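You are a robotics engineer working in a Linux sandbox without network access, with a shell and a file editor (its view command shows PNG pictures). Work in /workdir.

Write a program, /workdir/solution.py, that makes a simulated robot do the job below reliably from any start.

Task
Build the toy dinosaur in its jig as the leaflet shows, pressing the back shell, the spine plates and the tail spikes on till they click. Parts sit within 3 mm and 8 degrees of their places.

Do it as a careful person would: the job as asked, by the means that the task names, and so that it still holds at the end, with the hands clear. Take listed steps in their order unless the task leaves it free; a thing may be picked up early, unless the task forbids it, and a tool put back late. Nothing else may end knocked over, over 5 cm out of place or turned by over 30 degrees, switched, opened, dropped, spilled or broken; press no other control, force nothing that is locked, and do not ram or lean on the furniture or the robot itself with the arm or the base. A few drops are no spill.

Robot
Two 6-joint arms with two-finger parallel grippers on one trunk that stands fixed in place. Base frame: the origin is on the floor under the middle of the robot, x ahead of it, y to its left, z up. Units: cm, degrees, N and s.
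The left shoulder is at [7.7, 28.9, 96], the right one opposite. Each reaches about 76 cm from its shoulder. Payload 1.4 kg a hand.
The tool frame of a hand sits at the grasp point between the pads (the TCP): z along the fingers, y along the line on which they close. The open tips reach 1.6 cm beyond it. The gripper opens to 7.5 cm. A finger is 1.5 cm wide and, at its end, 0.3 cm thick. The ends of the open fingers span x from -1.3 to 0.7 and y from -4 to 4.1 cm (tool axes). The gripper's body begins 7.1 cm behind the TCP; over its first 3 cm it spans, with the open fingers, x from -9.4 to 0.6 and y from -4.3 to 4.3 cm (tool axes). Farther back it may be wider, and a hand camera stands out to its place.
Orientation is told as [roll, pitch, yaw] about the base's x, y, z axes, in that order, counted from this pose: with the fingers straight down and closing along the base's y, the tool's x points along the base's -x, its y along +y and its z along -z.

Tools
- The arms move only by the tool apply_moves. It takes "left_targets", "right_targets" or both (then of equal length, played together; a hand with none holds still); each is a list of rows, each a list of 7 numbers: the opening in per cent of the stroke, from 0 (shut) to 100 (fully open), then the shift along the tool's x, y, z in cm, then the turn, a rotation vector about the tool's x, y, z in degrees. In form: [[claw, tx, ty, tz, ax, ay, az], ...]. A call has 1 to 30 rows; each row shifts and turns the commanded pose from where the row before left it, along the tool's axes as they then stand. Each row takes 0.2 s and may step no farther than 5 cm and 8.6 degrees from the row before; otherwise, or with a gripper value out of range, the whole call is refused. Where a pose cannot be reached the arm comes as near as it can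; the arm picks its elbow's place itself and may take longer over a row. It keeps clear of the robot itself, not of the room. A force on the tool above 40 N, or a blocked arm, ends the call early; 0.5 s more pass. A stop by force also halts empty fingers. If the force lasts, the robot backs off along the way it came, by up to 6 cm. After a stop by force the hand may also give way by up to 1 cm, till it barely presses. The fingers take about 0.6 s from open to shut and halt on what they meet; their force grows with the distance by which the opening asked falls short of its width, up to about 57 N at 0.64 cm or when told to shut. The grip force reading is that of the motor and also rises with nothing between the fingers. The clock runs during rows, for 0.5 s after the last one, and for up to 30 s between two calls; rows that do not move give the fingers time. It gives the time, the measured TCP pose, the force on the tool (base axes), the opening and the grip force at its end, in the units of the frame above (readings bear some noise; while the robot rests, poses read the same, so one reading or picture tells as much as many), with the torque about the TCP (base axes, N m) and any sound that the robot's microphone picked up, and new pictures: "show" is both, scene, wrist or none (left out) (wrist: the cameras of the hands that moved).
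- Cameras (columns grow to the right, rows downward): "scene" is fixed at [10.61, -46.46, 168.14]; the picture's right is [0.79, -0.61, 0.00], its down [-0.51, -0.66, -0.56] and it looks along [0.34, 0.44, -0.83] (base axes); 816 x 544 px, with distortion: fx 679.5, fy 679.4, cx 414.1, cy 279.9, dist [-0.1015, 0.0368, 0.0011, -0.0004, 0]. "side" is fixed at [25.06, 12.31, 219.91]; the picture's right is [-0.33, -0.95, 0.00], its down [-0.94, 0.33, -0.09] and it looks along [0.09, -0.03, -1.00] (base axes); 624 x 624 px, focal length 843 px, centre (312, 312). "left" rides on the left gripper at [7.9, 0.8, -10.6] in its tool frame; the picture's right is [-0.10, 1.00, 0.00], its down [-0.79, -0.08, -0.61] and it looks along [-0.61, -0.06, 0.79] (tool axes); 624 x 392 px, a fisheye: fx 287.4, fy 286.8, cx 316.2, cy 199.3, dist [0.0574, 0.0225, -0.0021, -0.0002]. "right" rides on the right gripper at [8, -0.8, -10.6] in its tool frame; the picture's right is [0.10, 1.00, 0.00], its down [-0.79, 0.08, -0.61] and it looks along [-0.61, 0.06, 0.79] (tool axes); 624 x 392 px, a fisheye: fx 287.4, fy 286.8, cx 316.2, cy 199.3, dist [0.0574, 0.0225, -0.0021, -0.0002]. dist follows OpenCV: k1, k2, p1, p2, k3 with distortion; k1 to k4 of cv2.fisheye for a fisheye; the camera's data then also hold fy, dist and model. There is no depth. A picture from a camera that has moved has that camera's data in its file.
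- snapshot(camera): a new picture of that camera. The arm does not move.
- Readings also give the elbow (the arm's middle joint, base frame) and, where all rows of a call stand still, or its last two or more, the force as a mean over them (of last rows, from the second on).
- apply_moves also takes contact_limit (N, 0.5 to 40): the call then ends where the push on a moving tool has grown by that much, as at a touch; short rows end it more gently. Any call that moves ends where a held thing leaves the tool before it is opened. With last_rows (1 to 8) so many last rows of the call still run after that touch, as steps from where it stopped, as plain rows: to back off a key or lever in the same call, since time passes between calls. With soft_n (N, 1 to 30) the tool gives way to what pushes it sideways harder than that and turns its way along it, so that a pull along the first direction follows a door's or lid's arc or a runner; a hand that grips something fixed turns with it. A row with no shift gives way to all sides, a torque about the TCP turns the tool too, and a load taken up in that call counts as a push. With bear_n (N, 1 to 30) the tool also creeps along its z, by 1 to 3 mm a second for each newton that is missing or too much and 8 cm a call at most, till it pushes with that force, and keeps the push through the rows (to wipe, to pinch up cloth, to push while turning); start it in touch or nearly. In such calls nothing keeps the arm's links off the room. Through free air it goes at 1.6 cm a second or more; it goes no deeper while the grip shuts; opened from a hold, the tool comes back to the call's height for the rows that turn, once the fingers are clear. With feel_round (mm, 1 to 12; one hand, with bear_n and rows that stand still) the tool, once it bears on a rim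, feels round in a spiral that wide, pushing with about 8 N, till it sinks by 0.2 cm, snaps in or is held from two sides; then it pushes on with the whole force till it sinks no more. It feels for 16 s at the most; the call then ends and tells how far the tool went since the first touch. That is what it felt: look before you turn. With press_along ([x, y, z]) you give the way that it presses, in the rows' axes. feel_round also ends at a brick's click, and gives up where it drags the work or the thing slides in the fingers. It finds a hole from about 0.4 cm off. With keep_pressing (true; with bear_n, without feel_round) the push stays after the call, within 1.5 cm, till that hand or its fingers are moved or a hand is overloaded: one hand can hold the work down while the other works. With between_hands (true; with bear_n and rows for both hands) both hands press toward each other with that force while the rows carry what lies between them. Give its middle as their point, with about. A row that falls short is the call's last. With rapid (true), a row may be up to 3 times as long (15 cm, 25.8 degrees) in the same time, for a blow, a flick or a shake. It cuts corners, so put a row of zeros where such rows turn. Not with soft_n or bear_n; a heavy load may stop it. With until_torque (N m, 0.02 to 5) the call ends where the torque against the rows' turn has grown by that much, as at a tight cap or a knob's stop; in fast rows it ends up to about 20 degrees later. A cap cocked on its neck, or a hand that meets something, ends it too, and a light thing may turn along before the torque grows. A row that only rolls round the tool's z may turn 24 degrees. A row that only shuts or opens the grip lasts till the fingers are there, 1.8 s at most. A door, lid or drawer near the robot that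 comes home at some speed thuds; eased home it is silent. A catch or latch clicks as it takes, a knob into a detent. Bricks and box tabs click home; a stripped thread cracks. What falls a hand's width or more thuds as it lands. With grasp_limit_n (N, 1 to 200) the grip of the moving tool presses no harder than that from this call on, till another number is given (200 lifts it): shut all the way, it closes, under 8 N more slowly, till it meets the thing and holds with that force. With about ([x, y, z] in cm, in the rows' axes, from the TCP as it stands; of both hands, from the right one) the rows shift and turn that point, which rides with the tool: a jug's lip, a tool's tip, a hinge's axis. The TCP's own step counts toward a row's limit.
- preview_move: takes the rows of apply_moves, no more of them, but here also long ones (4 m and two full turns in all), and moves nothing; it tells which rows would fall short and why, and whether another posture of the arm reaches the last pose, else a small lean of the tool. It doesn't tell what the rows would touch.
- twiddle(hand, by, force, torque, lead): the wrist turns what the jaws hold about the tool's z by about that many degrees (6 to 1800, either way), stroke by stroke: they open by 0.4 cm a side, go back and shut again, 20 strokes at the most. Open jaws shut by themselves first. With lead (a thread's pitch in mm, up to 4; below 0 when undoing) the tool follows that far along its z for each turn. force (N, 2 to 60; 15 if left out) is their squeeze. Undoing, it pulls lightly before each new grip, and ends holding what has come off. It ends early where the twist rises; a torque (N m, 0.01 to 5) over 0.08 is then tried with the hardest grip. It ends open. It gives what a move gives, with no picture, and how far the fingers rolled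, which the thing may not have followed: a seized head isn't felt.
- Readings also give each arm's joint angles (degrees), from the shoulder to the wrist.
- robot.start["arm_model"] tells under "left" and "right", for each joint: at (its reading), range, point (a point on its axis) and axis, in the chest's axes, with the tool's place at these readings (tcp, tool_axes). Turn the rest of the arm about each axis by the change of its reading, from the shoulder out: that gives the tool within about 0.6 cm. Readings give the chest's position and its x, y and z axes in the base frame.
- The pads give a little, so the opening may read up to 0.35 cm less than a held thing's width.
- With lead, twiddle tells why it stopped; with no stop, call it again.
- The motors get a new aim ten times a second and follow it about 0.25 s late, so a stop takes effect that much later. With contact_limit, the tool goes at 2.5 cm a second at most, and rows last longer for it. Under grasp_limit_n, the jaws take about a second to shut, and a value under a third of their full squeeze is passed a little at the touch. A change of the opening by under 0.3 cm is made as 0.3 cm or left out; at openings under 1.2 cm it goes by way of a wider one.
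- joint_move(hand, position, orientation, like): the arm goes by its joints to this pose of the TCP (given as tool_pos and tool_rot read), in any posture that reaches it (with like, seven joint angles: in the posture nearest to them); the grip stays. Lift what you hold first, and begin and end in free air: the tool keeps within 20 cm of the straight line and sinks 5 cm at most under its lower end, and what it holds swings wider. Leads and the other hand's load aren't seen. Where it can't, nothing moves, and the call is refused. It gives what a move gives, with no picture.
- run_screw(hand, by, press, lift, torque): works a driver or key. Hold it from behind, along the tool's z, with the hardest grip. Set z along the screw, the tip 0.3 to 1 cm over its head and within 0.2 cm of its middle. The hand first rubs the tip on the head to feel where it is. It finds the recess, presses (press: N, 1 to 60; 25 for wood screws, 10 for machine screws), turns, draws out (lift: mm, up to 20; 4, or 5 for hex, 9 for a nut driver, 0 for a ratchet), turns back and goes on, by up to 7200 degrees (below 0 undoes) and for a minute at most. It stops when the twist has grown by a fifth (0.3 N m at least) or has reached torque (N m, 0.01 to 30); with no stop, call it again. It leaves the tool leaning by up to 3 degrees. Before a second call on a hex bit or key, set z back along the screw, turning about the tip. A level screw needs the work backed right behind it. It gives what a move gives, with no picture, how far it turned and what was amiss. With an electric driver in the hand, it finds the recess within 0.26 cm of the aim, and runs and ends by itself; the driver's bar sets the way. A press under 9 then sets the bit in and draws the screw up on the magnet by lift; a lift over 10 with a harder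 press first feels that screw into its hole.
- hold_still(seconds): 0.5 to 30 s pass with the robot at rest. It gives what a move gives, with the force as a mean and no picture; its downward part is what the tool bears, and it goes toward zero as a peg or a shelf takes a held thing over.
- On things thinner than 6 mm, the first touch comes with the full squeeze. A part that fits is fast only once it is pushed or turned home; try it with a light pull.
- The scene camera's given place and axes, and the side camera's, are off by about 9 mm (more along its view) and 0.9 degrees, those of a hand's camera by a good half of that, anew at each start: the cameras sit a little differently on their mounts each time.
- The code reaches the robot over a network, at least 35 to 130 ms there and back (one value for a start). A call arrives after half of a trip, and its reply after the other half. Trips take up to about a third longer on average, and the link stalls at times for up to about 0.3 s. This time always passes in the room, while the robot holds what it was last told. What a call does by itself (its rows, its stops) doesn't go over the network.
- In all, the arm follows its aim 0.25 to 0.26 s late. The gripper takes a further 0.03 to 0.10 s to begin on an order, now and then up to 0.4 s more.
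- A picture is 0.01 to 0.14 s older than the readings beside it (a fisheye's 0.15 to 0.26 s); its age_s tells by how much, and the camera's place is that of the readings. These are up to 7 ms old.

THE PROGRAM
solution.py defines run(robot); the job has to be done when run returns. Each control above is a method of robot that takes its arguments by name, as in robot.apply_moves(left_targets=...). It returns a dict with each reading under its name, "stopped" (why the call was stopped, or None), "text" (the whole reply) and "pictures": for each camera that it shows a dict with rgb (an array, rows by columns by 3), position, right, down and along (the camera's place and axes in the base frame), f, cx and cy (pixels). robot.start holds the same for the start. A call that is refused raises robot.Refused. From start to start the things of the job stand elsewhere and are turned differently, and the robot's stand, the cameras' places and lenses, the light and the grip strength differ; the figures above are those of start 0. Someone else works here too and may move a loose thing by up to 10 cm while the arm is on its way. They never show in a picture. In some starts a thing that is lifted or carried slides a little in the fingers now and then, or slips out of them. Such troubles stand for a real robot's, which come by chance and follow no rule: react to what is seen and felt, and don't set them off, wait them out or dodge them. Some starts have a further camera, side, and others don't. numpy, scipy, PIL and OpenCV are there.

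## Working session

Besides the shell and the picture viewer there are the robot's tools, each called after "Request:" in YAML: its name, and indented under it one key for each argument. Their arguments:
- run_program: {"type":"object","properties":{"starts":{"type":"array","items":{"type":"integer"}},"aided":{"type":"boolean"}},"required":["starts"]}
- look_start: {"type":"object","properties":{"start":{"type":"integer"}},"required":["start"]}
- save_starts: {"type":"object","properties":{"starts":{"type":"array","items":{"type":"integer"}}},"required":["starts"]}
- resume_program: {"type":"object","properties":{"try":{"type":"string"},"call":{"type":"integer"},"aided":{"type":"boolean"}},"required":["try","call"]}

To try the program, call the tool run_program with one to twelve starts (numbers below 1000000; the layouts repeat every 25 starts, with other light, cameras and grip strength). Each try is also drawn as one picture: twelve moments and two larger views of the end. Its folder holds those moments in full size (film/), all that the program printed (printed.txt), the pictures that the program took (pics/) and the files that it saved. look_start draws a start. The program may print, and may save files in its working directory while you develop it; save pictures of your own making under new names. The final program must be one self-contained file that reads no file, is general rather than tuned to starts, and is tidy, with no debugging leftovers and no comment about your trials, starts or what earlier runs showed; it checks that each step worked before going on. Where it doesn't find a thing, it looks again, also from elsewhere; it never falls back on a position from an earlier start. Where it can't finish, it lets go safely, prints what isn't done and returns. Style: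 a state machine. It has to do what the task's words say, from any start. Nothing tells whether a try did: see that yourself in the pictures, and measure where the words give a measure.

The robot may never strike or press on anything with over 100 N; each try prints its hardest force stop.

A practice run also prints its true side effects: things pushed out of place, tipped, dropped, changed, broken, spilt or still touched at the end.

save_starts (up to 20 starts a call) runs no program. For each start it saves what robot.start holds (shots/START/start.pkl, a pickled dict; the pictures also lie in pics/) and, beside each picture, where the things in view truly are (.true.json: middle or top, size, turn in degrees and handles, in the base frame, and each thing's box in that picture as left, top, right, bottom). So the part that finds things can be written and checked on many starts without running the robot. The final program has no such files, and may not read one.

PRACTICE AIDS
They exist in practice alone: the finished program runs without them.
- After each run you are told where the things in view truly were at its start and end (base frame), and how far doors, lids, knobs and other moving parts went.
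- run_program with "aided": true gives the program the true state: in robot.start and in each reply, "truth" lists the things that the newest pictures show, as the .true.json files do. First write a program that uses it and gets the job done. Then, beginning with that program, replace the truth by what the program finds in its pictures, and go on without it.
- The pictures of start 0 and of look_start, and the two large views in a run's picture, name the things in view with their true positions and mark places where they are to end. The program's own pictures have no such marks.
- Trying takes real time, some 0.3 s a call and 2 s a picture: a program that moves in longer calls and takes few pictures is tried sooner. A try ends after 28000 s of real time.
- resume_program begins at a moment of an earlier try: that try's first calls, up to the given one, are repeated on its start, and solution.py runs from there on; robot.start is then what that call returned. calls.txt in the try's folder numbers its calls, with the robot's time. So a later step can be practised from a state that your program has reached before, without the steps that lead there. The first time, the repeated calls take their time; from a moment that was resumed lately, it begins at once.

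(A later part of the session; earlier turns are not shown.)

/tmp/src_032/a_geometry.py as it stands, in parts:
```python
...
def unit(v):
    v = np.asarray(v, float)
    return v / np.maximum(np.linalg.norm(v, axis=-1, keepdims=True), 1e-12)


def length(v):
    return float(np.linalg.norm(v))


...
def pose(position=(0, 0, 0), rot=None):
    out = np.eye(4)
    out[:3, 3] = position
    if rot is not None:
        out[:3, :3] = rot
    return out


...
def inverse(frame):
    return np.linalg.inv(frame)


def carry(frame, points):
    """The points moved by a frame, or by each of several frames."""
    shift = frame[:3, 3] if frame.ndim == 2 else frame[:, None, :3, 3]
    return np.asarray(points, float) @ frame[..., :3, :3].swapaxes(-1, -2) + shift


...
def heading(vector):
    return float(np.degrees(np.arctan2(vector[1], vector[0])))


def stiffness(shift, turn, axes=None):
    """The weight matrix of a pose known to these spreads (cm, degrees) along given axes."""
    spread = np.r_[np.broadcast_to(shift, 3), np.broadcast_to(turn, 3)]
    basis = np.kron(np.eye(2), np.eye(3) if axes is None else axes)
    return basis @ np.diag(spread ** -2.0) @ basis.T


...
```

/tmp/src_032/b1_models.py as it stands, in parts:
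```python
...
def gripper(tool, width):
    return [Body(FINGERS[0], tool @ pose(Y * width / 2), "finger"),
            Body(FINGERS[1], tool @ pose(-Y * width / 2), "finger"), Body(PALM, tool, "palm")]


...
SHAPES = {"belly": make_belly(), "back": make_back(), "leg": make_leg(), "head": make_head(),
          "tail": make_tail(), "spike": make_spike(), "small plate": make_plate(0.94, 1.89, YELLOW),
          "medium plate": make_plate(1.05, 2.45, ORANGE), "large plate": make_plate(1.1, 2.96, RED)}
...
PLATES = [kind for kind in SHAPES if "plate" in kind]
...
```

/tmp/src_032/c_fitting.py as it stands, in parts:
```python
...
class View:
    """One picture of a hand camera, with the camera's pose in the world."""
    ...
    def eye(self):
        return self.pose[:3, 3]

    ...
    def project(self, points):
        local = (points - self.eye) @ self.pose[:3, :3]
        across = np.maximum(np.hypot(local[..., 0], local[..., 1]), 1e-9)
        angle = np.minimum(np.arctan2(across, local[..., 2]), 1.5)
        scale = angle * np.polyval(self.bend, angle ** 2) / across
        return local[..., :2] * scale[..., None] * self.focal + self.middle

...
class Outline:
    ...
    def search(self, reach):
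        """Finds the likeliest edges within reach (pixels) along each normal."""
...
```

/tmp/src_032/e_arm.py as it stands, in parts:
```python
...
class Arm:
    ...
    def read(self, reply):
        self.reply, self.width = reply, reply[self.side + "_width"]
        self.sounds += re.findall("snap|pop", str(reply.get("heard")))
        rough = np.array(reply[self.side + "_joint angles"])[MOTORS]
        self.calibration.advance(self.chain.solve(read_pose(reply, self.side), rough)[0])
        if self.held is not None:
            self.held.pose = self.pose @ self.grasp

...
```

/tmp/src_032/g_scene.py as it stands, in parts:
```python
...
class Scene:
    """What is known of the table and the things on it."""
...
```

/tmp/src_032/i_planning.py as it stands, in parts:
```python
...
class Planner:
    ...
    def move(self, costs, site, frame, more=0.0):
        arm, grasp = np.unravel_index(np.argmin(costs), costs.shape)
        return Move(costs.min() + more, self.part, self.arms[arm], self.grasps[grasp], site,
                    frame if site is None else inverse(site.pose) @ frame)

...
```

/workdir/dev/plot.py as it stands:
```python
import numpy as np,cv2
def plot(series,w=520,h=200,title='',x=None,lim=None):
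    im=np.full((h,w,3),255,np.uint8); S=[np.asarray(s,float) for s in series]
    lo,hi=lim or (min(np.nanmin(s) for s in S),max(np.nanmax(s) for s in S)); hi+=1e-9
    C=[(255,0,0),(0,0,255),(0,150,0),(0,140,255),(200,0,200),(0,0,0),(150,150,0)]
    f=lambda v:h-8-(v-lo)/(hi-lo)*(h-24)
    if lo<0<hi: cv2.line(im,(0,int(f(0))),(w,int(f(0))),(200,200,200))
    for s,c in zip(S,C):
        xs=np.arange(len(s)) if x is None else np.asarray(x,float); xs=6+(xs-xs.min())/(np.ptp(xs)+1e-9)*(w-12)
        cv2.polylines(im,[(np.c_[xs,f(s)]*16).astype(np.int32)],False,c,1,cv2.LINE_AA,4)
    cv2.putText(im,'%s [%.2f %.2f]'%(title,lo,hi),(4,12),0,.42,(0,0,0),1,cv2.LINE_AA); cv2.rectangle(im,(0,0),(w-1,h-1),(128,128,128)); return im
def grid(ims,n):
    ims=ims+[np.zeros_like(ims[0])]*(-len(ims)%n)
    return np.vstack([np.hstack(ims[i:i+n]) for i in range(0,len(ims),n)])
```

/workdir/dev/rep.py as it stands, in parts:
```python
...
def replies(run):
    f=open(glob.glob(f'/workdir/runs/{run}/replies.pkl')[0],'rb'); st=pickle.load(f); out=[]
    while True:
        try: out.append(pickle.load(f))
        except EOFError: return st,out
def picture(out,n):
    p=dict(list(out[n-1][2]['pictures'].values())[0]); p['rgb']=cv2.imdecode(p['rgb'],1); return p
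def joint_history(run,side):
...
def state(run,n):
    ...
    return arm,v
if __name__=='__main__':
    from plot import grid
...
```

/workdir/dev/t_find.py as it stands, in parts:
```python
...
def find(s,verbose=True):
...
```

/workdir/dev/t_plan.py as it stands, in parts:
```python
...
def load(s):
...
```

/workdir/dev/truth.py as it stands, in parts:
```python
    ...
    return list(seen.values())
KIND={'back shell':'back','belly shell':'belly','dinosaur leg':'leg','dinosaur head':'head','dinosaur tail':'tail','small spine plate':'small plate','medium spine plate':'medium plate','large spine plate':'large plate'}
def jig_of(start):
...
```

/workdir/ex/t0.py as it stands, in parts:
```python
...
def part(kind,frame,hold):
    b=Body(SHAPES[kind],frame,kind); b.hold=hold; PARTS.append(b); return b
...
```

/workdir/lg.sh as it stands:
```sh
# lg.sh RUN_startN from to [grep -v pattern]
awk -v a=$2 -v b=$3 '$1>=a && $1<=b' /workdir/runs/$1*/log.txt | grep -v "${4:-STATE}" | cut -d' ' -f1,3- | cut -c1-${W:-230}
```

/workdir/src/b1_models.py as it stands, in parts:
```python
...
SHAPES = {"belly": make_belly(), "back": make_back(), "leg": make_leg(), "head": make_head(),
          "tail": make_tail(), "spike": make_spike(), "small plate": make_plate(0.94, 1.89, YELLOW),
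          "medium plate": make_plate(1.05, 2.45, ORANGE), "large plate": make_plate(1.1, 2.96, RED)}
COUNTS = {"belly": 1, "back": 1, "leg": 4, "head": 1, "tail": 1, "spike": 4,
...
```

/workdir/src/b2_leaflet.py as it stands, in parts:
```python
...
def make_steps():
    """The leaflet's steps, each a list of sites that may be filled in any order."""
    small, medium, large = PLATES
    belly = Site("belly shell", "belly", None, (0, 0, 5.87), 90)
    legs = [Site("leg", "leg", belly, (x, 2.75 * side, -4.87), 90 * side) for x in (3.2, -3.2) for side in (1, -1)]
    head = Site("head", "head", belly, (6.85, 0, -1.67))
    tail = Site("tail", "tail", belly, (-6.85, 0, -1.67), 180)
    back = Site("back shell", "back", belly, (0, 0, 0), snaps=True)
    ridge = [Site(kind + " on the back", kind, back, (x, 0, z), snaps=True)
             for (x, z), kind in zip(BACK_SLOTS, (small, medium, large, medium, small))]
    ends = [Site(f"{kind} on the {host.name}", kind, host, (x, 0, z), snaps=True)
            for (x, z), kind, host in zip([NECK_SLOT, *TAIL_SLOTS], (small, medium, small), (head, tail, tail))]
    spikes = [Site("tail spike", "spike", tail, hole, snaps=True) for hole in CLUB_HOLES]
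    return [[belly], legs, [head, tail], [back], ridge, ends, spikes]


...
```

```bash
cd /workdir/dev && cat > bt.py <<'E'
# bt.py RUN_startN from to : belief vs truth at each 'seat' (or all looks with 'all'); errors = belief - truth in mm, world axes
from rep import *
import re
KIND={'back shell':'back','belly shell':'belly','dinosaur leg':'leg','dinosaur head':'head','dinosaur tail':'tail','small spine plate':'small plate','medium spine plate':'medium plate','large spine plate':'large plate','tail spike':'spike'}
def beliefs(run):
    f=open(f'/workdir/runs/{run}/beliefs.pkl','rb'); o={}
    while True:
        try: b=pickle.load(f); o[b[0]]=b[1:]
        except EOFError: return o
def truths(run):
    c=f'/workdir/runs/{run}/truths.pkl'
    if not os.path.exists(c):
        st,out=replies(run); out=[o for o in out if not isinstance(o[2],str)]
        L=[t for t in st['truth'] if 'large' in t['name']][0]['centre']; jig=np.array([L[0]-10.5,L[1]+30.75,72.8])
        pickle.dump({i+1:[(KIND[t['name']],np.array(t['centre'])-jig,t['yaw'],t['tilt']) for t in o[2]['truth'] if t['name'] in KIND] for i,o in enumerate(out) if o[2]['pictures']},open(c,'wb'))
    return pickle.load(open(c,'rb'))
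def match(T,name,frame):
    c=carry(frame,SHAPES[name].centre); m=[t for t in T if t[0]==name]
    if not m: return None
    t=min(m,key=lambda t:length(t[1]-c)); return c-t[1],(heading(frame[:3,0])-t[2]-90*(name=='leg')+90)%180-90,np.degrees(np.arccos(min(frame[2,2],1))),t[3]
def fmt(m): return 'none' if m is None else '(%4.1f %4.1f %4.1f y%2.0f t%.0f/%d)'%(*(10*m[0]),*m[1:])
if __name__=='__main__':
    run=sys.argv[1]; a,b=int(sys.argv[2]),int(sys.argv[3]); B,T=beliefs(run),truths(run); host=None
    for l in open(f'/workdir/runs/{run}/log.txt'):
        w=l.split()
        if not w[0].isdigit(): continue
        n=int(w[0])
        if w[2] in('PLAN','REPLAN'):
            to=l.split(' to ')[1]; host=(re.search(r'on the (\w+)',to) or [0,'tail' if 'spike' in to else 'belly'])[1]
            if a<=n<=b: print(n,' '.join(w[2:8]),'->',to[:25],l[l.find('[['):].strip()[:60])
        if not a<=n<=b or n not in B: continue
        if w[2]=='seat' or len(sys.argv)>4 and w[2].startswith('look#'):
            side,tool,parts=B[n]; held=[p for p in parts if p[2]]; h=[p for p in parts if p[0]==host]
            print(n,side[0],*(['held',fmt(match(T[n],*held[0][:2]))] if held else []),host,fmt(match(T[n],*h[0][:2])) if h else '',' '.join(w[2:])[:45] if w[2]=='seat' else '')
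E
python3 bt.py 032_start32 700 2100
```

```text
706 PLAN small plate on the back -> small plate on the back [ [[0.0, 1.0, 0.0], [0.87, 0.0, -0.5], [-0.9, 0.0, 1.86]]
731 PLAN small plate on the back -> small plate on the back [ [[0.0, 1.0, 0.0], [0.87, 0.0, -0.5], [-0.9, 0.0, 1.86]]
755 PLAN small plate on the back -> small plate on the back [ [[0.0, 1.0, 0.0], [0.87, 0.0, -0.5], [-0.9, 0.0, 1.86]]
781 PLAN small plate on the back -> small plate on the back [ [[0.0, 1.0, 0.0], [0.87, 0.0, -0.5], [-0.9, 0.0, 1.86]]
803 PLAN small plate on the back -> small plate on the back [ [[0.0, 1.0, 0.0], [0.87, 0.0, -0.5], [-0.9, 0.0, 1.86]]
824 PLAN small plate on the back -> small plate on the back [ [[0.0, 1.0, 0.0], [0.87, 0.0, -0.5], [-0.9, 0.0, 1.86]]
846 PLAN small plate on the back -> small plate on the back [ [[0.0, 1.0, 0.0], [0.87, 0.0, -0.5], [-0.9, 0.0, 1.86]]
865 PLAN small plate on the back -> small plate on the back [ [[0.0, 1.0, 0.0], [0.87, 0.0, -0.5], [-0.9, 0.0, 1.86]]
915 r held ( 0.1  0.2 -1.1 y-0 t9/9) back ( 0.8  0.4  0.5 y-1 t1/0) seat [-5.1 -2.3 8.5|1.2 8.0 -1.7] axes [ 0. 1
947 r held (-0.7  1.1 -1.1 y-0 t4/4) back ( 0.6  2.6 -0.5 y-2 t1/0) seat [-2.7 -1.8 5.2|-1.6 2.8 -0.1] axes [ 0. 
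986 r held (-1.2  1.5 -0.7 y-1 t7/9) back ( 0.6  0.0  0.2 y 1 t0/0) seat [-0.5 3.6 7.1|4.4 5.4 -0.7] axes [-0. 1.
1010 r held (-0.9 -0.1 -1.0 y-1 t1/1) back (-0.4  0.9  0.5 y-1 t1/0) seat [-1.1 -0.8 1.6|-0.8 -0.3 0.1] axes [-0. 
1019 PLAN medium plate on the back -> small plate on the tail [ [[0.0, 1.0, 0.0], [0.5, 0.0, -0.87], [-0.58, 0.0, 2.19]]
1073 r held (-0.3  1.4 -0.9 y-0 t1/1) tail ( 1.8  4.5 -0.8 y-0 t0/0) seat [-2.9 -4.3 1.4|1.0 0.7 -0.1] axes [ 0. 1
1080 PLAN medium plate on the back -> medium plate on the back  [[0.0, 1.0, 0.0], [0.38, 0.0, -0.92], [-0.47, 0.0, 2.19]]
1137 l held (-0.3 -0.9 -0.7 y 1 t3/2) back (-0.4  3.9  0.5 y 1 t1/0) seat [0.5 0.4 6.2|-2.2 1.2 2.0] axes [ 0. -1.
1168 l held (-0.5 -1.2 -0.8 y 1 t2/1) back (-0.4  3.9  0.5 y 1 t1/0) seat [-1.5 -0.1 6.1|-0.9 0.7 0.3] axes [-0. -
1202 l held ( 0.4  0.3 -1.2 y 1 t3/2) back (-1.4  3.9  0.5 y 1 t1/0) seat [-5.2 -2.2 5.8|-0.6 1.6 0.3] axes [-0. -
1232 l held ( 0.3 -0.1 -1.5 y 1 t4/2) back (-1.4  3.9  0.5 y 1 t1/0) seat [-1.5 -3.3 6.4|-2.4 1.6 2.6] axes [ 0. -
1266 l held (-0.1 -1.3 -0.3 y 1 t2/1) back (-1.4  3.9  0.5 y 1 t1/0) seat [-3.0 -2.3 6.3|-1.6 0.8 1.2] axes [ 0. -
1305 l held ( 0.0 -0.5 -0.2 y 1 t4/3) back (-1.4  3.9  0.5 y 1 t1/0) seat [0.1 2.4 6.6|-4.1 0.4 1.3] axes [ 0. -1.
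1338 l held (-0.1 -1.1 -0.6 y 1 t1/1) back (-1.4  4.9  0.5 y 1 t1/0) seat [0.7 -1.5 6.4|-1.4 -1.6 1.0] axes [ 0. -
1346 REPLAN cost 6.9 to large plate -> large plate on the back [ 
1374 l held ( 0.7 -0.1 -1.3 y 1 t4/2) back (-2.4  3.9  0.5 y 1 t1/0) seat [1.0 -1.2 6.5|-2.9 1.1 1.8] axes [ 0. -1
1405 l held ( 0.0 -1.4 -0.6 y 1 t2/1) back (-2.4  3.9  0.5 y 1 t1/0) seat [-0.8 -1.1 6.3|-1.3 0.6 0.6] axes [-0. -
1443 l held ( 0.3  0.9 -1.3 y 1 t6/6) back (-2.4  3.9  0.5 y 1 t1/0) seat [-1.3 -1.7 7.0|-5.4 2.2 3.1] axes [ 0. -
1476 l held ( 0.3  1.1 -1.3 y 2 t2/2) back (-2.4  4.9  0.5 y 1 t1/0) seat [-0.2 -3.2 6.7|-0.7 1.1 0.8] axes [-0. -
1511 l held ( 0.7  0.9 -1.2 y 1 t2/2) back (-2.4  4.9  0.5 y 1 t1/0) seat [-1.7 0.4 6.7|-1.7 0.6 2.3] axes [ 0. -1
1550 l held (-0.7 -0.5 -0.4 y 2 t2/2) back (-2.4  4.9  0.5 y 1 t1/0) seat [-0.6 1.2 6.4|-0.7 1.0 0.7] axes [-0. -1
1582 l held ( 0.6  0.8 -0.5 y 1 t2/2) back (-2.4  4.9  0.5 y 1 t1/0) seat [-2.9 -4.4 6.6|-0.6 1.0 0.1] axes [-0. -
1589 REPLAN cost 7.3 to large plate -> large plate on the back [ 
1622 l held ( 0.1  1.3 -1.5 y 1 t3/3) back (-2.4  4.9  0.5 y 1 t1/0) seat [-0.3 -1.1 6.7|-2.1 1.2 2.4] axes [ 0. -
1658 l held ( 0.3  0.5 -0.4 y 1 t2/1) back (-2.4  4.9  0.5 y 1 t1/0) seat [0.1 1.0 6.5|-0.7 0.3 0.5] axes [-0. -1.
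1694 l held (-0.5 -0.3 -0.4 y 2 t2/1) back (-2.4  4.9  0.5 y 1 t1/0) seat [0.9 -1.3 6.4|-0.8 0.2 0.9] axes [-0. -1
1728 l held ( 0.0 -0.1 -0.3 y 1 t2/1) back (-2.4  4.9  0.5 y 1 t1/0) seat [1.0 -1.7 6.5|-0.7 0.7 0.3] axes [-0. -1
1763 l held ( 0.1  1.2 -0.7 y 2 t3/2) back (-2.4  4.9  0.5 y 1 t1/0) seat [-5.8 -2.3 4.1|-0.5 1.6 -0.0] axes [-0. 
1798 l held ( 0.2  1.9 -0.9 y 1 t4/3) back (-2.4  4.9  0.5 y 1 t1/0) seat [-0.6 2.3 7.1|-2.7 1.6 2.2] axes [ 0. -1
1829 l held (-0.0  0.6 -0.8 y 1 t2/1) back (-1.4  4.9  0.5 y 1 t1/0) seat [0.8 -4.3 -0.0|-0.6 0.3 0.1] axes [-0. -
1836 PLAN medium plate on the back -> medium plate on the back  [[0.0, 1.0, 0.0], [-0.13, 0.0, -0.99], [0.03, 0.0, 2.11]]
1889 l held (-0.9 -0.4 -1.0 y 0 t2/2) back (-0.4  1.0 -0.2 y 0 t1/0) seat [-1.4 -2.2 7.8|-1.7 -0.1 -1.7] axes [-0.
1923 l held (-0.2  0.2 -1.0 y 1 t5/5) back (-0.0  0.8 -0.1 y 0 t1/0) seat [-2.5 0.7 8.0|-3.9 1.4 1.8] axes [-0. -1
1949 l held (-0.3  1.7 -0.8 y 1 t0/1) back ( 0.0  0.8 -0.1 y-0 t1/0) seat [0.0 0.7 1.8|0.6 -0.4 -0.1] axes [-0. -1
1962 PLAN large plate on the back -> small plate on the tail [ [[1.0, 0.0, 0.0], [0.0, -0.5, -0.87], [0.0, 0.28, 2.87]]
2004 r held (-0.8  1.2 -1.4 y 1 t2/1) tail ( 0.2  1.3  0.2 y-0 t0/0) seat [-1.5 -0.5 0.5|0.3 1.1 0.1] axes [ 1. -0
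2011 PLAN large plate on the back -> large plate on the back [ [[0.0, 1.0, 0.0], [0.38, 0.0, -0.92], [-0.47, 0.0, 2.19]]
2021 PLAN large plate on the back -> large plate on the back [ [[0.0, 1.0, 0.0], [0.38, 0.0, -0.92], [-0.47, 0.0, 2.19]]
2029 PLAN large plate on the back -> large plate on the back [ [[0.0, 1.0, 0.0], [0.38, 0.0, -0.92], [-0.47, 0.0, 2.19]]
2037 PLAN large plate on the back -> large plate on the back [ [[0.0, 1.0, 0.0], [0.38, 0.0, -0.92], [-0.47, 0.0, 2.19]]
2046 PLAN large plate on the back -> large plate on the back [ [[0.0, 1.0, 0.0], [0.38, 0.0, -0.92], [-0.47, 0.0, 2.19]]
2098 l held ( 0.4  0.2 -1.0 y 0 t3/3) back ( 1.0  0.8 -0.1 y-1 t1/0) seat [-1.1 -1.6 2.0|-1.3 1.1 1.1] axes [-0. -
```

```bash
cd /workdir/dev && python3 bt.py 032_start32 1000 1140 all | cut -c1-120; W=150 bash ../lg.sh 032_start32 1010 1137 | grep "look#"; cat ov.py; sed -n '/^class Outline/,$p' ../src/c_fitting.py | sed -n '32,200p' | grep -v '^$'
```

```text
1000 r held (-0.2 -0.4 -0.7 y-1 t1/2) back (-0.4  0.9  0.5 y 0 t1/0) 
1010 r held (-0.9 -0.1 -1.0 y-1 t1/1) back (-0.4  0.9  0.5 y-1 t1/0) 
1010 r held (-0.9 -0.1 -1.0 y-1 t1/1) back (-0.4  0.9  0.5 y-1 t1/0) seat [-1.1 -0.8 1.6|-0.8 -0.3 0.1] axes [-0. 
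1019 r back (-0.4  0.9  0.5 y-1 t1/0) 
1019 PLAN medium plate on the back -> small plate on the tail [ [[0.0, 1.0, 0.0], [0.5, 0.0, -0.87], [-0.58, 0.0, 2.19]]
1022 r tail (-0.8 -1.7 -1.0 y 2 t0/0) 
1032 r tail (-0.8 -1.7 -1.0 y 2 t0/0) 
1038 r tail (-0.8 -1.7 -1.0 y 2 t0/0) 
1044 r held (-0.3  0.7 -0.1 y 0 t0/0) tail (-0.2  0.9 -1.1 y-0 t1/0) 
1050 r held (-0.8  0.7 -0.1 y 0 t1/1) tail (-0.2  0.5 -0.8 y-0 t0/0) 
1073 r held (-0.3  1.4 -0.9 y-0 t1/1) tail ( 1.8  4.5 -0.8 y-0 t0/0) 
1073 r held (-0.3  1.4 -0.9 y-0 t1/1) tail ( 1.8  4.5 -0.8 y-0 t0/0) seat [-2.9 -4.3 1.4|1.0 0.7 -0.1] axes [ 0. 1
1080 r tail ( 1.8  4.5 -0.8 y-0 t0/0) 
1080 PLAN medium plate on the back -> medium plate on the back  [[0.0, 1.0, 0.0], [0.38, 0.0, -0.92], [-0.47, 0.0, 2.19]
1084 l back (-0.4  3.9  0.5 y 1 t1/0) 
1094 l back (-0.4  3.9  0.5 y 1 t1/0) 
1099 l back (-0.4  3.9  0.5 y 1 t1/0) 
1105 l held (-0.0 -1.0 -0.4 y 1 t1/0) back (-0.4  3.9  0.5 y 1 t1/0) 
1115 l held ( 0.2  0.5 -1.9 y 1 t1/0) back (-0.4  3.9  0.5 y 1 t1/0) 
1137 l held (-0.3 -0.9 -0.7 y 1 t3/2) back (-0.4  3.9  0.5 y 1 t1/0) 
1137 l held (-0.3 -0.9 -0.7 y 1 t3/2) back (-0.4  3.9  0.5 y 1 t1/0) seat [0.5 0.4 6.2|-2.2 1.2 2.0] axes [ 0. -1.
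1010  look#1010 0.89 [0.7 0.2 1.3|0.1 -0.2 -0.0]
1019  look#1019 0.89 [0.4 -0.5 -0.3|-0.0 -0.0 -0.0] | small plate 0.76 [-0.4 0.8 0.3|0.0 -1.0 1.5]
1022  look#1022 0.60 [0.3 -1.1 -0.9|-0.1 0.0 -0.0] | medium plate 0.84 [-0.1 0.0 -0.0|0.6 0.1 0.0]
1032  look#1032 0.59 [-0.1 0.6 1.3|0.0 0.1 0.0] | medium plate 0.74 [-0.1 0.5 -0.0|0.0 0.5 0.3]
1038  look#1038 0.58 [-0.0 -0.5 -0.3|-0.2 0.0 0.1] | medium plate 0.68 [-0.1 0.2 0.1|-0.5 0.0 0.4]
1044  look#1044 0.79 [0.2 -0.4 0.2|-0.0 -0.0 0.1] | tail 0.72 [0.6 2.6 -0.1|0.7 -0.1 -2.2]
1050  look#1050 0.77 [0.3 -0.1 0.0|-0.0 -0.0 -0.0] | tail 0.71 [0.0 -0.4 0.3|-1.0 0.5 0.2]
1073  look#1073 0.81 [0.6 -1.1 0.6|-0.0 -0.0 -0.0]
1080  look#1080 0.81 [-0.0 -0.2 -0.8|-0.0 0.1 0.0] | medium plate 0.68 [-2.6 -3.0 -0.2|-0.2 -0.4 0.2]
1084  look#1084 0.74 [0.0 -1.0 0.7|0.0 -0.1 0.1] | medium plate 0.70 [-0.1 -2.7 0.4|1.4 0.0 -0.8]
1094  look#1094 0.78 [0.3 0.1 0.2|0.1 -0.1 0.1] | medium plate 0.50 [0.3 2.3 -0.4|-2.1 0.6 0.1]
1099  look#1099 0.77 [0.2 -0.0 0.5|-0.0 -0.1 0.0] | medium plate 0.58 [-0.2 -2.6 0.4|0.9 0.4 0.8]
1105  look#1105 0.83 [0.2 -0.0 -0.1|-0.1 0.1 0.1] | back 0.58 [0.0 0.0 0.0|0.0 0.0 0.0]
1115  look#1115 0.83 [0.1 -0.4 0.7|-0.0 -0.0 -0.0] | back 0.45 [0.0 0.0 0.0|0.0 0.0 0.0]
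1137  look#1137 0.83 [0.3 0.7 0.3|0.0 -0.0 0.1]
# ov.py RUN offset n [n..] : overlay of believed outlines (before the fit); BOX=x0,y0,x1,y1 optional
from rep import *
from plot import grid
run,off=sys.argv[1],int(sys.argv[2]); st,out=replies(run); ims=[]; box=tuple(map(int,os.environ.get('BOX','0,0,624,392').split(',')))
for n in map(int,sys.argv[3:]):
    b=state(run,n+int(os.environ.get('AHEAD',0))); arm,v=view_at(b,out,n-off); B=b.scene.bodies()
    if os.environ.get('FIT'): print(n,b.scene.locate(v,B))
    os_=[o for o in (Outline(v,x,B) for x in b.scene.bench+b.scene.parts if v.faces(x,80) or x in b.scene.bench) if len(o)]
    for o in os_: o.search(4); o.equations(1.5)
    im=draw(v,os_,700/(box[2]-box[0]),box); cv2.putText(im,str(n),(4,16),0,.6,(0,0,255),2); ims.append(im)
cv2.imwrite('/workdir/v/a.png',grid(ims,2))
        self.pixels = view.project(world[keep])
        tangent = unit(view.project(world[keep] + 0.01 * unit(along[keep]) @ body.pose[:3, :3].T) - self.pixels)
        normals = tangent[:, ::-1] * [1, -1]
        push = view.project(world[keep] + 0.01 * outward[keep]) - self.pixels
        self.normals = normals * np.sign((normals * push).sum(1))[:, None]
        self.swell = 0.0
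        self.support = np.zeros(len(keep))
    def __len__(self):
        return len(self.points)
    def _visible(self, world, outward, rim, paint, scene):
        eye = self.view.eye
        distance = np.linalg.norm(world - eye, axis=1)
        pixel = distance / self.view.focal[0]
        step = outward * (np.where(rim, 0.8, 1.6) * pixel)[:, None]
        bodies = [self.body] + [b for b in scene if b is not self.body] + self.view.blockers
        hits = first_hit(bodies, eye, unit(np.vstack([world - step, world + step]) - eye))
        (near, far), (own_paint, other_paint), (owner, other) = (h.reshape(2, -1) for h in hits)
        slack = 0.12 + 6 * pixel
        clear = (owner == 0) & (own_paint == paint) & (far > distance - slack)
        return clear & np.where(rim, (near > distance - slack) & (other == 0) & (other_paint == paint),
                                (other_paint != paint) & (near > distance - 3 * slack))
    def search(self, reach):
        """Finds the likeliest edges within reach (pixels) along each normal."""
        step = 0.5 if reach <= 8 else 1.0
        gap = int(round(2 / step))
        offsets = np.arange(-reach - 3, reach + 3.01, step)
        line = self.pixels[:, None] + offsets[:, None] * self.normals[:, None]
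        side = (self.normals[:, ::-1] * [1, -1])[:, None]
        profile = sum(self.view.sample(line + k * side) for k in (-1, 0, 1)) / 3
        slope = ndimage.gaussian_filter1d(profile, 0.8 / step, axis=1, order=1) / step
        inner, outer = np.roll(profile, gap, 1), np.roll(profile, -gap, 1)
        grey = slope.mean(2)
        strength = np.sqrt(0.5 * grey ** 2 + 2 * ((slope - grey[..., None]) ** 2).sum(2))
        contrast = strength / ((inner + outer).mean(2) / 2 + 25)
        within, beyond = paint_match(inner, self.paint[:, None], 0.6), paint_match(outer, self.paint[:, None])
        score = contrast ** 2 / (contrast ** 2 + 0.03 ** 2) * np.where(
            self.rim[:, None], within * (grey < 0), within * (1 - 0.8 * beyond))
        before, after = np.roll(strength, 1, 1), np.roll(strength, -1, 1)
        score *= (strength > before) & (strength >= after) & (np.abs(offsets) <= reach)
        score *= self.view.contains(line, 1)
        best = np.argsort(-score, axis=1)[:, :3]
        refined = offsets + step * np.clip((after - before) / np.maximum(
            4 * strength - 2 * (before + after), 1e-6), -0.5, 0.5)
        self.found = np.take_along_axis(refined, best, 1)
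        self.scores = np.take_along_axis(score, best, 1)
    def equations(self, spread):
        """World points, their pixel gradients, the misses and the weights at this spread."""
        view, world = self.view, carry(self.body.pose, self.points)
        pixels = view.project(world + 1e-3 * np.vstack([np.zeros(3), np.eye(3)])[:, None])
        across = ((pixels - self.pixels) * self.normals).sum(2)
        gradient = (across[1:] - across[0]).T * 1e3
        misses = self.found - (across[0] + self.swell * ~self.rim)[:, None]
        spread = np.hypot(spread, MODEL_ERROR * np.linalg.norm(gradient, axis=1))
        odds = self.scores * np.exp(-0.5 * (misses / spread[:, None]) ** 2)
        self.support = odds.max(1)
        total = odds.sum(1) + 1e-12
        weight = total / (total + 0.15) * min(self.spacing, 8) / 8 / (0.45 * spread) ** 2
        return world, gradient, (odds * misses).sum(1) / total, weight
def adjust(outlines, free, spread):
    """One Gauss-Newton step on the free views and bodies. Returns their joint weight matrix."""
    size = 6 * len(free)
    normal, rhs = np.eye(size + len(outlines)) * 1e-6, np.zeros(size + len(outlines))
    slots = {id(item): 6 * k for k, item in enumerate(free)}
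    for k, outline in enumerate(outlines):
        world, gradient, miss, weight = outline.equations(spread)
        columns, blocks = [size + k], [~outline.rim[:, None]]
        for item, sign in ((outline.body, 1), (outline.view, -1)):
            if id(item) in slots:
                lever = np.radians(np.cross(world - carry(item.pose, item.pivot), gradient))
                columns += range(slots[id(item)], slots[id(item)] + 6)
                blocks += [sign * gradient, sign * lever]
        jacobian = np.hstack(blocks)
        normal[np.ix_(columns, columns)] += jacobian.T @ (jacobian * weight[:, None])
        rhs[columns] += jacobian.T @ (miss * weight)
        normal[size + k, size + k] += EDGE_SWELL ** -2
        rhs[size + k] -= outline.swell * EDGE_SWELL ** -2
    for k, item in enumerate(free):
        expected, weights = item.prior
        normal[6 * k:6 * k + 6, 6 * k:6 * k + 6] += weights
        rhs[6 * k:6 * k + 6] += weights @ twist_between(item.pose, expected, item.pivot)
    step = np.linalg.solve(normal, rhs)
    for k, item in enumerate(free):
        item.pose = twisted(item.pose, step[6 * k:6 * k + 6], carry(item.pose, item.pivot))
    for k, outline in enumerate(outlines):
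        outline.swell += step[size + k]
    return normal
def fit(pairs, free, scene, reaches=(10, 4), most=400):
    """Moves the free views and bodies till each (view, body) pair's contour lies on the edges."""
    for reach in reaches:
        outlines = [o for o in (Outline(view, body, scene, most) for view, body in pairs) if len(o)]
        for outline in outlines:
            outline.search(reach)
        for spread in np.geomspace(0.6 * reach, max(0.8, 0.12 * reach), 6):
            normal = adjust(outlines, free, spread)
    covariance = np.linalg.inv(normal)
    for k, item in enumerate(free):
        item.covariance = covariance[6 * k:6 * k + 6, 6 * k:6 * k + 6]
    return outlines
def support(outlines, body=None):
    """The share of the expected contour that the pictures bear out."""
    chosen = [o for o in outlines if body is None or o.body is body]
    return sum(o.support.sum() * o.spacing for o in chosen) / max(sum(len(o) * o.spacing for o in chosen), 20)
def pan_onto(view, bodies, scene, reach):
    """Turns the view by the shift of the whole picture that puts most contour on edges."""
    outlines = [o for o in (Outline(view, body, scene, 150) for body in bodies) if len(o)]
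    if not outlines:
        return
    for outline in outlines:
        outline.search(reach)
    normals, found, pixels = (np.vstack([getattr(o, key) for o in outlines]) for key in ("normals", "found", "pixels"))
    scores = np.vstack([o.scores * o.spacing for o in outlines])
    shifts = np.array(list(itertools.product(np.arange(-reach, reach + 1, 2.0), repeat=2)))
    votes = (scores * np.exp(-0.5 * ((found - (shifts @ normals.T)[..., None]) / 4) ** 2)).max(2).sum(1)
    middle = pixels.mean(0)
    turn = np.degrees(np.cross(view.rays(middle + shifts[votes.argmax()]), view.rays(middle)))
    view.pose = twisted(view.pose, np.r_[0, 0, 0, turn], view.eye)
```

```bash
cd /workdir/dev && cat > mv.py <<'E'
# mv.py RUN : when did the true belly (or back) move
from bt import *
for run in sorted(glob.glob('/workdir/runs/%s*'%sys.argv[1])):
    run=run.split('/')[-1]; T=truths(run); last=None; o=[]; L=open(f'/workdir/runs/{run}/log.txt').read().split('\n'); pn=0
    for n in sorted(T):
        b=[t for t in T[n] if t[0]=='belly' and length(t[1][:2])<3]
        if not b or n<100: continue
        p=b[0][1]*10
        if last is None or length(p-last)>1.9:
            ev=[l.split()[2] +('f' if ' f' in l and 'enter' in l else '') for l in L if l[:1].isdigit() and pn<int(l.split()[0])<=n and l.split()[2] in('enter','press','width','down')]
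            o.append('%d%s:(%.0f %.0f%s%s)'%(n,'/'.join(['']+ev[-2:]),p[0],p[1],' z%.0f'%(p[2]-45) if abs(p[2]-45)>.5 else '',' y%.0f'%(b[0][2]%180-90) if abs(b[0][2]%180-90)>1 else '')); last=p
        pn=n
    print(run[-2:],*o)
E
python3 mv.py 032
```

```text
25 100/width/enter:(-1 -0) 147/enter:(-2 2 z1) 567/enter:(-1 0) 700/enter:(-1 -2) 799/enterf:(-1 0) 830/enter:(-1 -2) 944/enterf:(0 0) 1186/enterf:(-1 -2)
26 101/width/enter:(-1 -1) 148/enter:(-3 1 z2) 157:(-1 1) 310/enter:(-1 2) 483/enter:(0 1) 1055/enterf:(1 2) 1318/enterf:(1 -1) 1602/width:(2 2)
27 101/width/enter:(-1 0) 147/enter:(-1 2 z1) 198:(-11 -2 z3) 286:(-5 -0 z3 y8) 411/enter:(-6 -2 z5 y7) 420:(1 -0) 689/enter:(-1 2 z1) 745/enter:(-1 -2 z2) 752:(-1 -2)
28 105/width/enter:(-1 1) 199/enter:(1 2) 231/enter:(-1 6 z3 y4) 236:(-1 6 z1 y5) 250:(0 2 y2) 268/enter:(-3 3 z2) 277:(1 1) 419/enter:(-2 2 z1) 789/enterf:(1 2) 816/enter:(0 1) 932/enterf:(0 -2) 1241:(2 -2 z53)
29 101/width/enter:(-2 1) 143/enter:(-4 3 z6 y3) 148:(-1 2) 173/enter:(-3 2 z4) 182:(1 2) 324/enter:(-2 2 z2 y-2) 329:(-1 2) 352/enter:(-4 2 z3 y-3) 361:(1 2) 508/enter:(-1 2)
30 105/width/enter:(-1 1) 156/enter:(-2 2 z1) 763/enterf:(0 2 z1)
31 103/width/enter:(-2 2) 136:(0 2 y-2) 148/enter:(-3 5 z3) 153:(-2 5 z1) 178/enter:(-3 5 z3) 187:(1 2) 238/enter:(-1 2) 425/enter:(-1 -2) 879/enterf:(-1 0)
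32 100/width/enter:(-1 1) 145/enter:(-3 2 z2) 154:(0 2) 340:(-2 2) 446/enterf:(0 -1 y2) 554:(-1 2) 669/enter:(1 1) 947/enterf:(-1 -2 y2) 986/enterf:(-1 2) 1073/enter:(-1 -2) 1374/enterf:(1 -2) 2098/enterf:(-1 -2) 2247/enterf:(0 -1)
33 103/width:(0 -1 z10) 114/enter:(-1 1) 167/enter:(-3 2 z3) 176:(-1 2) 1068/press:(-1 -1) 1399/enterf:(-1 2) 1624/enter:(0 -1 y-2) 1826/press:(1 2 y-2)
46 100/width/enter:(0 1) 146/enter:(-4 2 z3) 155:(-1 2) 275/enterf:(0 2 z7 y-8) 279:(0 -1 y-2) 501/enter:(-1 2) 683/enter:(0 -1 y-3) 884/enterf:(0 2) 1236/enterf:(0 -1 y-2) 1350/enterf:(1 2)
```

```bash
cd /workdir/dev && for a in "25 1137 1193" "26 1429 1529" "30 1260 1356" "30 1499 1593" "33 1957 2288" "46 1711 1875"; do set -- $a; echo "== $1"; python3 bt.py 032_start$1 $2 $3 | sed 's/ axes.*//; s/ plate//g; s/ on the /@/g' | cut -c1-130; done
```

```text
== 25
1137 PLAN small@head -> small@head [ [[1.0, 0.0, 0.0], [0.0, -0.61, -0.79], [0.0, 0.47, 2.32]]
1186 r held (-2.1  0.2  0.8 y 0 t1/2) head ( 0.2  2.8 -0.3 y 0 t1/1) seat [-1.4 -1.9 3.2|0.2 0.7 0.1]
== 26
1429 PLAN medium@tail -> medium@tail  [[0.0, -1.0, 0.0], [-0.13, 0.0, -0.99], [0.23, 0.0, 2.11]]
1485 r held (-0.7 -0.7 -0.4 y-0 t3/2) tail ( 3.5 -0.1 -4.1 y 2 t0/26) seat [-9.3 0.5 5.4|-3.1 -0.4 1.6]
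1517 r held (-0.4  0.8 -0.3 y-1 t0/0) tail ( 0.5  0.9 -1.1 y-2 t0/2) seat [4.9 -1.0 3.5|-0.5 -0.1 -1.0]
== 30
1260 PLAN small@head -> small@head [ [[0.0, 1.0, 0.0], [0.13, 0.0, -0.99], [-0.23, 0.0, 2.11]]
1315 l held (-0.8  0.5  0.3 y 1 t6/6) head (-1.9 -0.8  1.1 y 5 t1/25) seat [-18.0 -0.5 -9.9|-2.9 4.5 1.5]
1342 l held (-0.1  0.4  0.4 y 0 t3/2) head ( 1.4 -0.0  1.2 y-2 t3/28) seat [-0.3 2.7 3.5|-0.5 0.1 0.1]
== 30
1499 PLAN small@head -> small@head [ [[0.0, -1.0, 0.0], [-0.79, 0.0, -0.61], [0.84, 0.0, 1.99]]
1546 l held (-0.2  0.5  0.3 y-1 t3/3) head ( 2.4 -1.0  4.2 y-2 t3/89) seat [0.1 2.0 -0.6|0.9 -0.1 0.0]
== 33
1957 PLAN small@tail -> small@tail [ [[0.0, 1.0, 0.0], [0.5, 0.0, -0.87], [-0.58, 0.0, 2.19]]
2004 r held (-1.4  0.8 -0.2 y 1 t2/1) tail ( 6.4 -2.3 -2.8 y 1 t1/96) seat [-1.5 4.0 11.8|1.8 0.9 -1.6]
2037 r held (-1.5  1.6 -0.3 y 0 t2/2) tail ( 7.4 -2.3 -2.8 y 1 t1/96) seat [-2.8 1.3 11.5|1.4 1.5 -2.8]
2075 r held (-1.5  1.5 -0.0 y-0 t1/1) tail ( 7.4 -3.3 -2.8 y-0 t1/88) seat [2.0 0.4 9.7|0.9 -0.0 -1.4]
2107 r held (-0.5  0.6 -0.1 y-0 t2/2) tail ( 7.4 -2.3 -2.8 y 1 t1/90) seat [-4.1 2.8 13.1|0.5 1.2 -2.4]
2189 r held (-0.5  1.6  0.5 y-1 t2/1) tail ( 5.4 -3.3 -2.8 y-0 t1/90) seat [-3.0 5.0 10.2|0.5 1.2 -0.1]
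2196 REPLAN cost 8.3 to rack [0. -> rack [0. 0. 0.]
 
2220 r held ( 0.3 -0.3 -0.1 y-1 t0/1) belly (-0.8  0.2  1.0 y 1 t1/0) seat [-0.7 0.0 0.2|0.2 -0.1 0.0]
2227 PLAN small@tail -> small@tail [ [[0.0, 1.0, 0.0], [0.5, 0.0, -0.87], [-0.58, 0.0, 2.19]]
2276 r held (-0.9  0.1  0.1 y-0 t3/3) tail (12.4 -3.3 -2.8 y 5 t1/98) seat [3.5 -0.8 -2.8|3.8 0.5 -1.4]
== 46
1711 PLAN small@head -> medium@tail  [[1.0, 0.0, 0.0], [0.0, -0.71, -0.71], [0.0, 0.66, 2.25]]
1761 r held (-1.0 -0.7 -0.1 y 2 t2/5) tail (-3.6 -0.7  1.4 y 2 t1/0) seat [-0.7 -0.2 2.0|0.2 -0.3 0.3]
1781 PLAN small@head -> medium@tail  [[1.0, 0.0, 0.0], [0.0, -0.5, -0.87], [0.0, 0.28, 2.37]]
1813 REPLAN cost 8.6 to medium -> medium@tail  
1840 r held (-0.4 -0.5  1.1 y 0 t1/6) tail (-3.8 -0.4  1.5 y-0 t1/0) seat [-0.5 -1.0 5.5|-1.1 -0.6 2.4]
1868 r held (-1.8 -0.9 -0.1 y-0 t2/7) tail (-2.1 -0.6  1.5 y 2 t1/0) seat [-4.4 -0.8 2.1|0.9 -0.3 -0.0]
```

```bash
cd /workdir/dev && cat > mv2.py <<'E'
# mv2.py RUN : when did head/tail tilt
from bt import *
for run in sorted(glob.glob('/workdir/runs/%s*'%sys.argv[1])):
    run=run.split('/')[-1]; T=truths(run); L=open(f'/workdir/runs/{run}/log.txt').read().split('\n'); o=[]
    for k,y in (('head',10.35),('tail',-12.6)):
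      last=0; pn=0
      for n in sorted(T):
        b=[t for t in T[n] if t[0]==k and length(t[1][:2]-[0,y])<2 and t[1][2]>4.5]
        if not b: continue
        if abs(b[0][3]-last)>3:
            ev=[l.split()[2] +('f' if ' f' in l and 'enter' in l else '') for l in L if l[:1].isdigit() and pn<int(l.split()[0])<=n and l.split()[2] in('enter','press','width','down')]
            o.append('%s%d%s:%d'%(k[0],n,'/'.join(['']+ev[-2:]),b[0][3])); last=b[0][3]
        pn=n
    print(run[-2:],*o)
E
python3 mv2.py 032; W=260 bash ../lg.sh 032_start33 1775 1826 "STATE\|  held"; W=260 bash ../lg.sh 032_start30 1285 1345 "STATE\|  held"; W=260 bash ../lg.sh 032_start26 1450 1490 "STATE\|  held"
```

```text
25
26 t1485/enterf:26 t1517/enterf:2 t1529/press:19 t1602/width:10
27 h745/enter:4 h752:0
28 h1241:6 t1241:6
29 h508/enter:4 h515:0
30 h1315/enterf:25 h1356/press:90 h1593/press:105
31
32 h414:4 h460:0 t547/enterf:4 t554:0 t2304/enter:4 t2311:0 t2416/enter:6 t2448/press:0
33 t1790/enter:8 t1826/press:86 t2004/enterf:96 t2075/enterf:88 t2276/enterf:98 t2288/press:113
46 t690:14 t1201/width:10 t1236/enterf:0
1776  look#1776 0.64 [0.1 -0.4 -0.0|0.0 0.0 -0.0] | tail 0.63 [-0.1 0.0 0.2|-0.2 -0.2 -0.3]
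1788   enter -3,-14,8 2,15,-6 > [0.3 1.9 2.7|1.1 0.7 0.2] 0 b16 b16 [-0.5 2.1 0.4|1.2 0.8 0.1] 7.2
1790  look#1790 0.60 [0.3 -0.4 0.4|-0.0 -0.0 -0.0]
1790   seat [0.8 1.8 2.8|1.3 0.5 0.0] axes [ 1. -0.  0.]
1797  look#1797 0.65 [0.0 -0.1 -0.2|0.1 0.1 0.0] | medium plate 0.67 [3.5 1.5 0.4|-0.2 3.8 0.3]
1801  look#1801 0.78 [-0.0 -0.1 0.4|0.0 -0.0 -0.0] | medium plate 0.77 [-0.7 -0.2 -0.4|0.0 -0.4 -0.7]
1818   ! apply_moves None snap 
1818   press 13 [-14.5 3.6 -6.2|0.8 3.4 -0.3] [1.3, -0.9, 16.0] ['snap']
1826  look#1826 0.74 [0.2 -0.1 -0.7|-0.0 0.1 -0.0] | medium plate 0.00 [0.0 0.0 0.0|0.0 0.0 0.0]
1826 PLAN small plate on the tail right cost 7.4 from [ 10.5 -25.8   1.8] to small plate on the tail [0. 0. 0.]  [[1.0, 0.0, 0.0], [0.0, -0.5, -0.87], [0.0, 0.28, 2.37]]
1285  look#1285 0.85 [0.1 -0.1 0.1|0.0 0.0 0.0]
1286   EXAMINE 2 0.63 [-1.8 -1.4 -1.4|1.5 0.8 -1.2] [0.58 0.56 0.59 0.57 0.55 0.61]
1294  look#1294 0.83 [-0.1 0.0 0.0|-0.0 0.1 -0.0] | head 0.72 [-0.1 -0.5 -0.0|-0.2 0.2 0.9]
1313   enter -5,6,37 -16,4,-6 > [-1.6 1.0 5.2|-0.2 -0.1 -0.6] -37 b53 f-0,2,-3(12) f5,16,-1(20) f3,13,-4(21) f16,14,-1(38) f11,10,-2(42) f28,22,0(58) f20,9,-1(60) f56,20,9(60) b51 [-19.1 -0.0 -10.2|-2.8 4.8 1.3] 0.5
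1315  look#1315 0.84 [0.7 -0.2 0.4|-0.1 -0.1 0.0]
1315   seat [-18.0 -0.5 -9.9|-2.9 4.5 1.5] axes [ 0.1 -1.  -0. ]
1319  look#1319 0.80 [-0.0 0.3 -0.9|0.0 0.1 0.1] | head 0.64 [2.3 0.7 0.1|-1.1 -2.3 -5.2]
1329  look#1329 0.86 [0.2 -0.4 0.7|-0.0 -0.0 -0.1] | head 0.60 [0.0 0.0 0.0|0.0 0.0 0.0]
1340   enter 6,-3,6 1,-3,1 > [-0.7 3.0 3.3|-0.2 0.3 -0.0] 0 b28 b28 [-1.1 3.4 2.4|-0.2 0.3 -0.0] 7.6
1342  look#1342 0.86 [-0.2 -0.2 0.2|-0.1 0.1 0.1]
1342   seat [-0.3 2.7 3.5|-0.5 0.1 0.1] axes [-0.1 -1.   0. ]
1345   press 17 [-45.3 17.8 -41.8|4.2 9.2 -0.2] [-0.4, -0.1, 2.5] []
1450   width 0.4 of 0.5 force 52.4
1451  look#1451 0.79 [-0.1 -0.3 -0.0|-0.0 0.0 0.1] | medium plate 0.74 [-0.0 0.1 0.0|-0.6 -0.6 -0.1]
1451   grasp [-0.1 -0.2 -0.7|0.2 0.8 0.4] glimpse [-0.3 0.1 0.3|-0.4 -0.4 0.0]
1457  look#1457 0.81 [0.0 -0.4 -0.3|-0.1 0.1 -0.1] | tail 0.83 [-1.3 1.6 0.1|-0.2 0.3 -0.5]
1463  look#1463 0.84 [-0.2 -0.2 0.2|-0.1 -0.0 0.0] | tail 0.84 [-0.0 0.0 -0.1|0.1 -0.5 -0.1]
1483   enter -4,7,18 -13,2,-0 > [-1.4 1.3 6.2|-0.1 0.6 -0.0] -40 b61 f4,-4,0(12) f6,3,-1(16) f10,-8,-1(22) f19,12,-1(25) f16,-3,1(26) f19,17,-1(33) f33,-15,3(37) f24,35,1(37) b61 [-9.1 0.6 4.9|-3.0 -0.4 1.6] 6.4
1485  look#1485 0.77 [0.2 0.1 -0.2|0.0 -0.0 -0.0]
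1485   seat [-9.3 0.5 5.4|-3.1 -0.4 1.6] axes [ 0. -1. -0.]
1490  look#1490 0.78 [-0.6 -0.3 -0.5|-0.1 0.1 0.1] | tail 0.57 [0.0 0.0 0.0|0.0 0.0 0.0]
```

```bash
cd /workdir/dev
cat > cap.py <<'E'
# cap.py RUN : true offset (along, across slot; mm) at first touch of each plate attempt
from bt import *
rows=[]
for run in sorted(glob.glob('/workdir/runs/%s*'%sys.argv[1])):
    run=run.split('/')[-1]; T=truths(run); B=beliefs(run); host=None
    for l in open(f'/workdir/runs/{run}/log.txt'):
        w=l.split()
        if not w[0].isdigit(): continue
        n=int(w[0])
        if w[2] in('PLAN','REPLAN'):
            to=l.split(' to ')[1]; host=(re.search(r'on the (\w+)',to) or [0,None])[1]
        if w[2].startswith('look#'): last=n
        if w[2]=='enter' and host and 'HIGH' not in l:
            side,tool,parts=B[last]; held=[p for p in parts if p[2]][0]; h=[p for p in parts if p[0]==host][0]
            mp,mh=match(T[last],*held[:2]),match(T[last],*h[:2])
            if mp is None or mh is None or mh[3]>5: continue
            t=[float(x) for x in re.search(r'> \[(.*?)\|',l)[1].split()]
            rows.append((side=='left',t[0],t[1],*(10*mp[0][:2]),*(10*mh[0][:2]),' f' not in l,host=='back',mp[2]))
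R=np.array(rows,float); true=R[:,1:3]-R[:,3:5]+R[:,5:7]
for name,m in (('left',R[:,0]==1),('right',R[:,0]==0)):
    print(name,m.sum(),'aim',R[m,1:3].mean(0).round(1),R[m,1:3].std(0).round(1),'held',R[m,3:5].mean(0).round(1),R[m,3:5].std(0).round(1),'host',R[m,5:7].mean(0).round(1),R[m,5:7].std(0).round(1))
ax,ay=np.abs(true).T
print('rows: |across x|, cols: |along y| ; in/all')
E_=[0,.5,1,1.5,2,3,9]
for a,b in zip(E_,E_[1:]): print('%.1f'%a,*['%2d/%-2d'%(R[m,7].sum(),m.sum()) for c,d in zip(E_,E_[1:]) for m in [(ax>=a)&(ax<b)&(ay>=c)&(ay<d)]])
E
python3 cap.py 032
```

```text
left 46 aim [0.2 1.1] [1.1 1.4] held [0.2 0.6] [0.5 1. ] host [-0.8  2. ] [1.1 2.4]
right 115 aim [ 0.1 -0.5] [1.2 1.4] held [-0.2  0.1] [0.7 0.8] host [-0.1  0. ] [0.8 1.4]
rows: |across x|, cols: |along y| ; in/all
0.0  6/6   8/8   5/8   0/1   0/4   0/7 
0.5  7/7   4/4   2/4   4/8   0/8   0/9 
1.0  1/8   2/4   0/3   0/5   0/4   0/10
1.5  4/8   2/4   2/4   0/1   1/3   0/6 
2.0  1/2   1/2   0/2   0/2   0/3   0/5 
3.0  0/1   2/3   0/1   0/0   0/1   0/5 
```

```bash
cd /workdir/dev && cat > hostdata.py <<'E'
# collects looks at hosts: dev/hosts.pkl = [(run,n,host,site index,picture,mount,balance,width,tool,beliefs before,truth)]
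from bt import *
D=[]
for run in sorted(glob.glob('/workdir/runs/%s*'%sys.argv[1])):
    run=run.split('/')[-1]; T=truths(run); B=beliefs(run); st,out=replies(run); out=[o for o in out if not isinstance(o[2],str)]; prev=None; b=None
    for l in open(f'/workdir/runs/{run}/log.txt'):
        w=l.split()
        if not w[0].isdigit(): continue
        n=int(w[0])
        if w[2]=='STATE': b=state(run,n) if w[3]=='deliver' else None; k=0
        if w[2].startswith('look#'):
            if b is not None and b.move.site is not None and b.move.site.host is not None and B[n][0]==b.move.arm.side and any(p[2] for p in B[n][2]):
                arm=b.move.arm; r=out[n-1][2]; k+=1
                D.append(dict(run=run,n=n,k=k,site=b.scene.sites.index(b.move.site),kind=b.move.part.name,picture=r['pictures'][arm.side],mount=arm.mount,balance=arm.balance,width=r[arm.side+'_width'],tool=B[n][1],side=arm.side,
                  before=B[prev][2],after=B[n][2],truth=T[n],sites=[b.scene.sites.index(p.site) if p.site else None for p in b.scene.parts],leaflet=b.scene.leaflet.pose,text=l))
            prev=n
pickle.dump(D,open('hosts%s.pkl'%sys.argv[1],'wb')); print(len(D))
E
python3 hostdata.py 032; cat > hostshow.py <<'E'
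from bt import *
from plot import grid
D=pickle.load(open('hosts032.pkl','rb')); sc=Scene()
def view_of(d):
    p=dict(d['picture']); p['rgb']=cv2.imdecode(p['rgb'],1)
    v=View(p,d['tool']@d['mount'],d['balance']); v.pivot=inverse(d['mount'])[:3,3]; v.riders=gripper(inverse(d['mount']),d['width']); v.prior=(v.pose,stiffness(.07,.15)); v.rgb=p['rgb']; return v
if __name__=='__main__':
    S=[d for d in D if d['k']==2 and d['kind'] in PLATES]; ims=[]
    for d in S[int(sys.argv[1])::len(S)//15][:15]:
        v=view_of(d); P=sc.sites[d['site']].pose[:3,3]; c=v.project(P+Z*.5); h=2.6/length(P-v.eye)*290; s=150/h
        im=cv2.warpAffine((255*(v.rgb[:,:,::-1]/255)**.75).astype(np.uint8),np.c_[np.eye(2)*s,150-c*s],(300,300),flags=cv2.INTER_CUBIC)
        e=unit(P-v.eye); cv2.putText(im,'%s %d el%.0f az%.0f'%(d['run'][-2:],d['n'],-np.degrees(np.arcsin(e[2])),heading(e)),(4,16),0,.5,(0,0,255),2); ims.append(im)
    cv2.imwrite('/workdir/v/a.png',grid(ims,5))
E
python3 hostshow.py 0
```

```text
844
```

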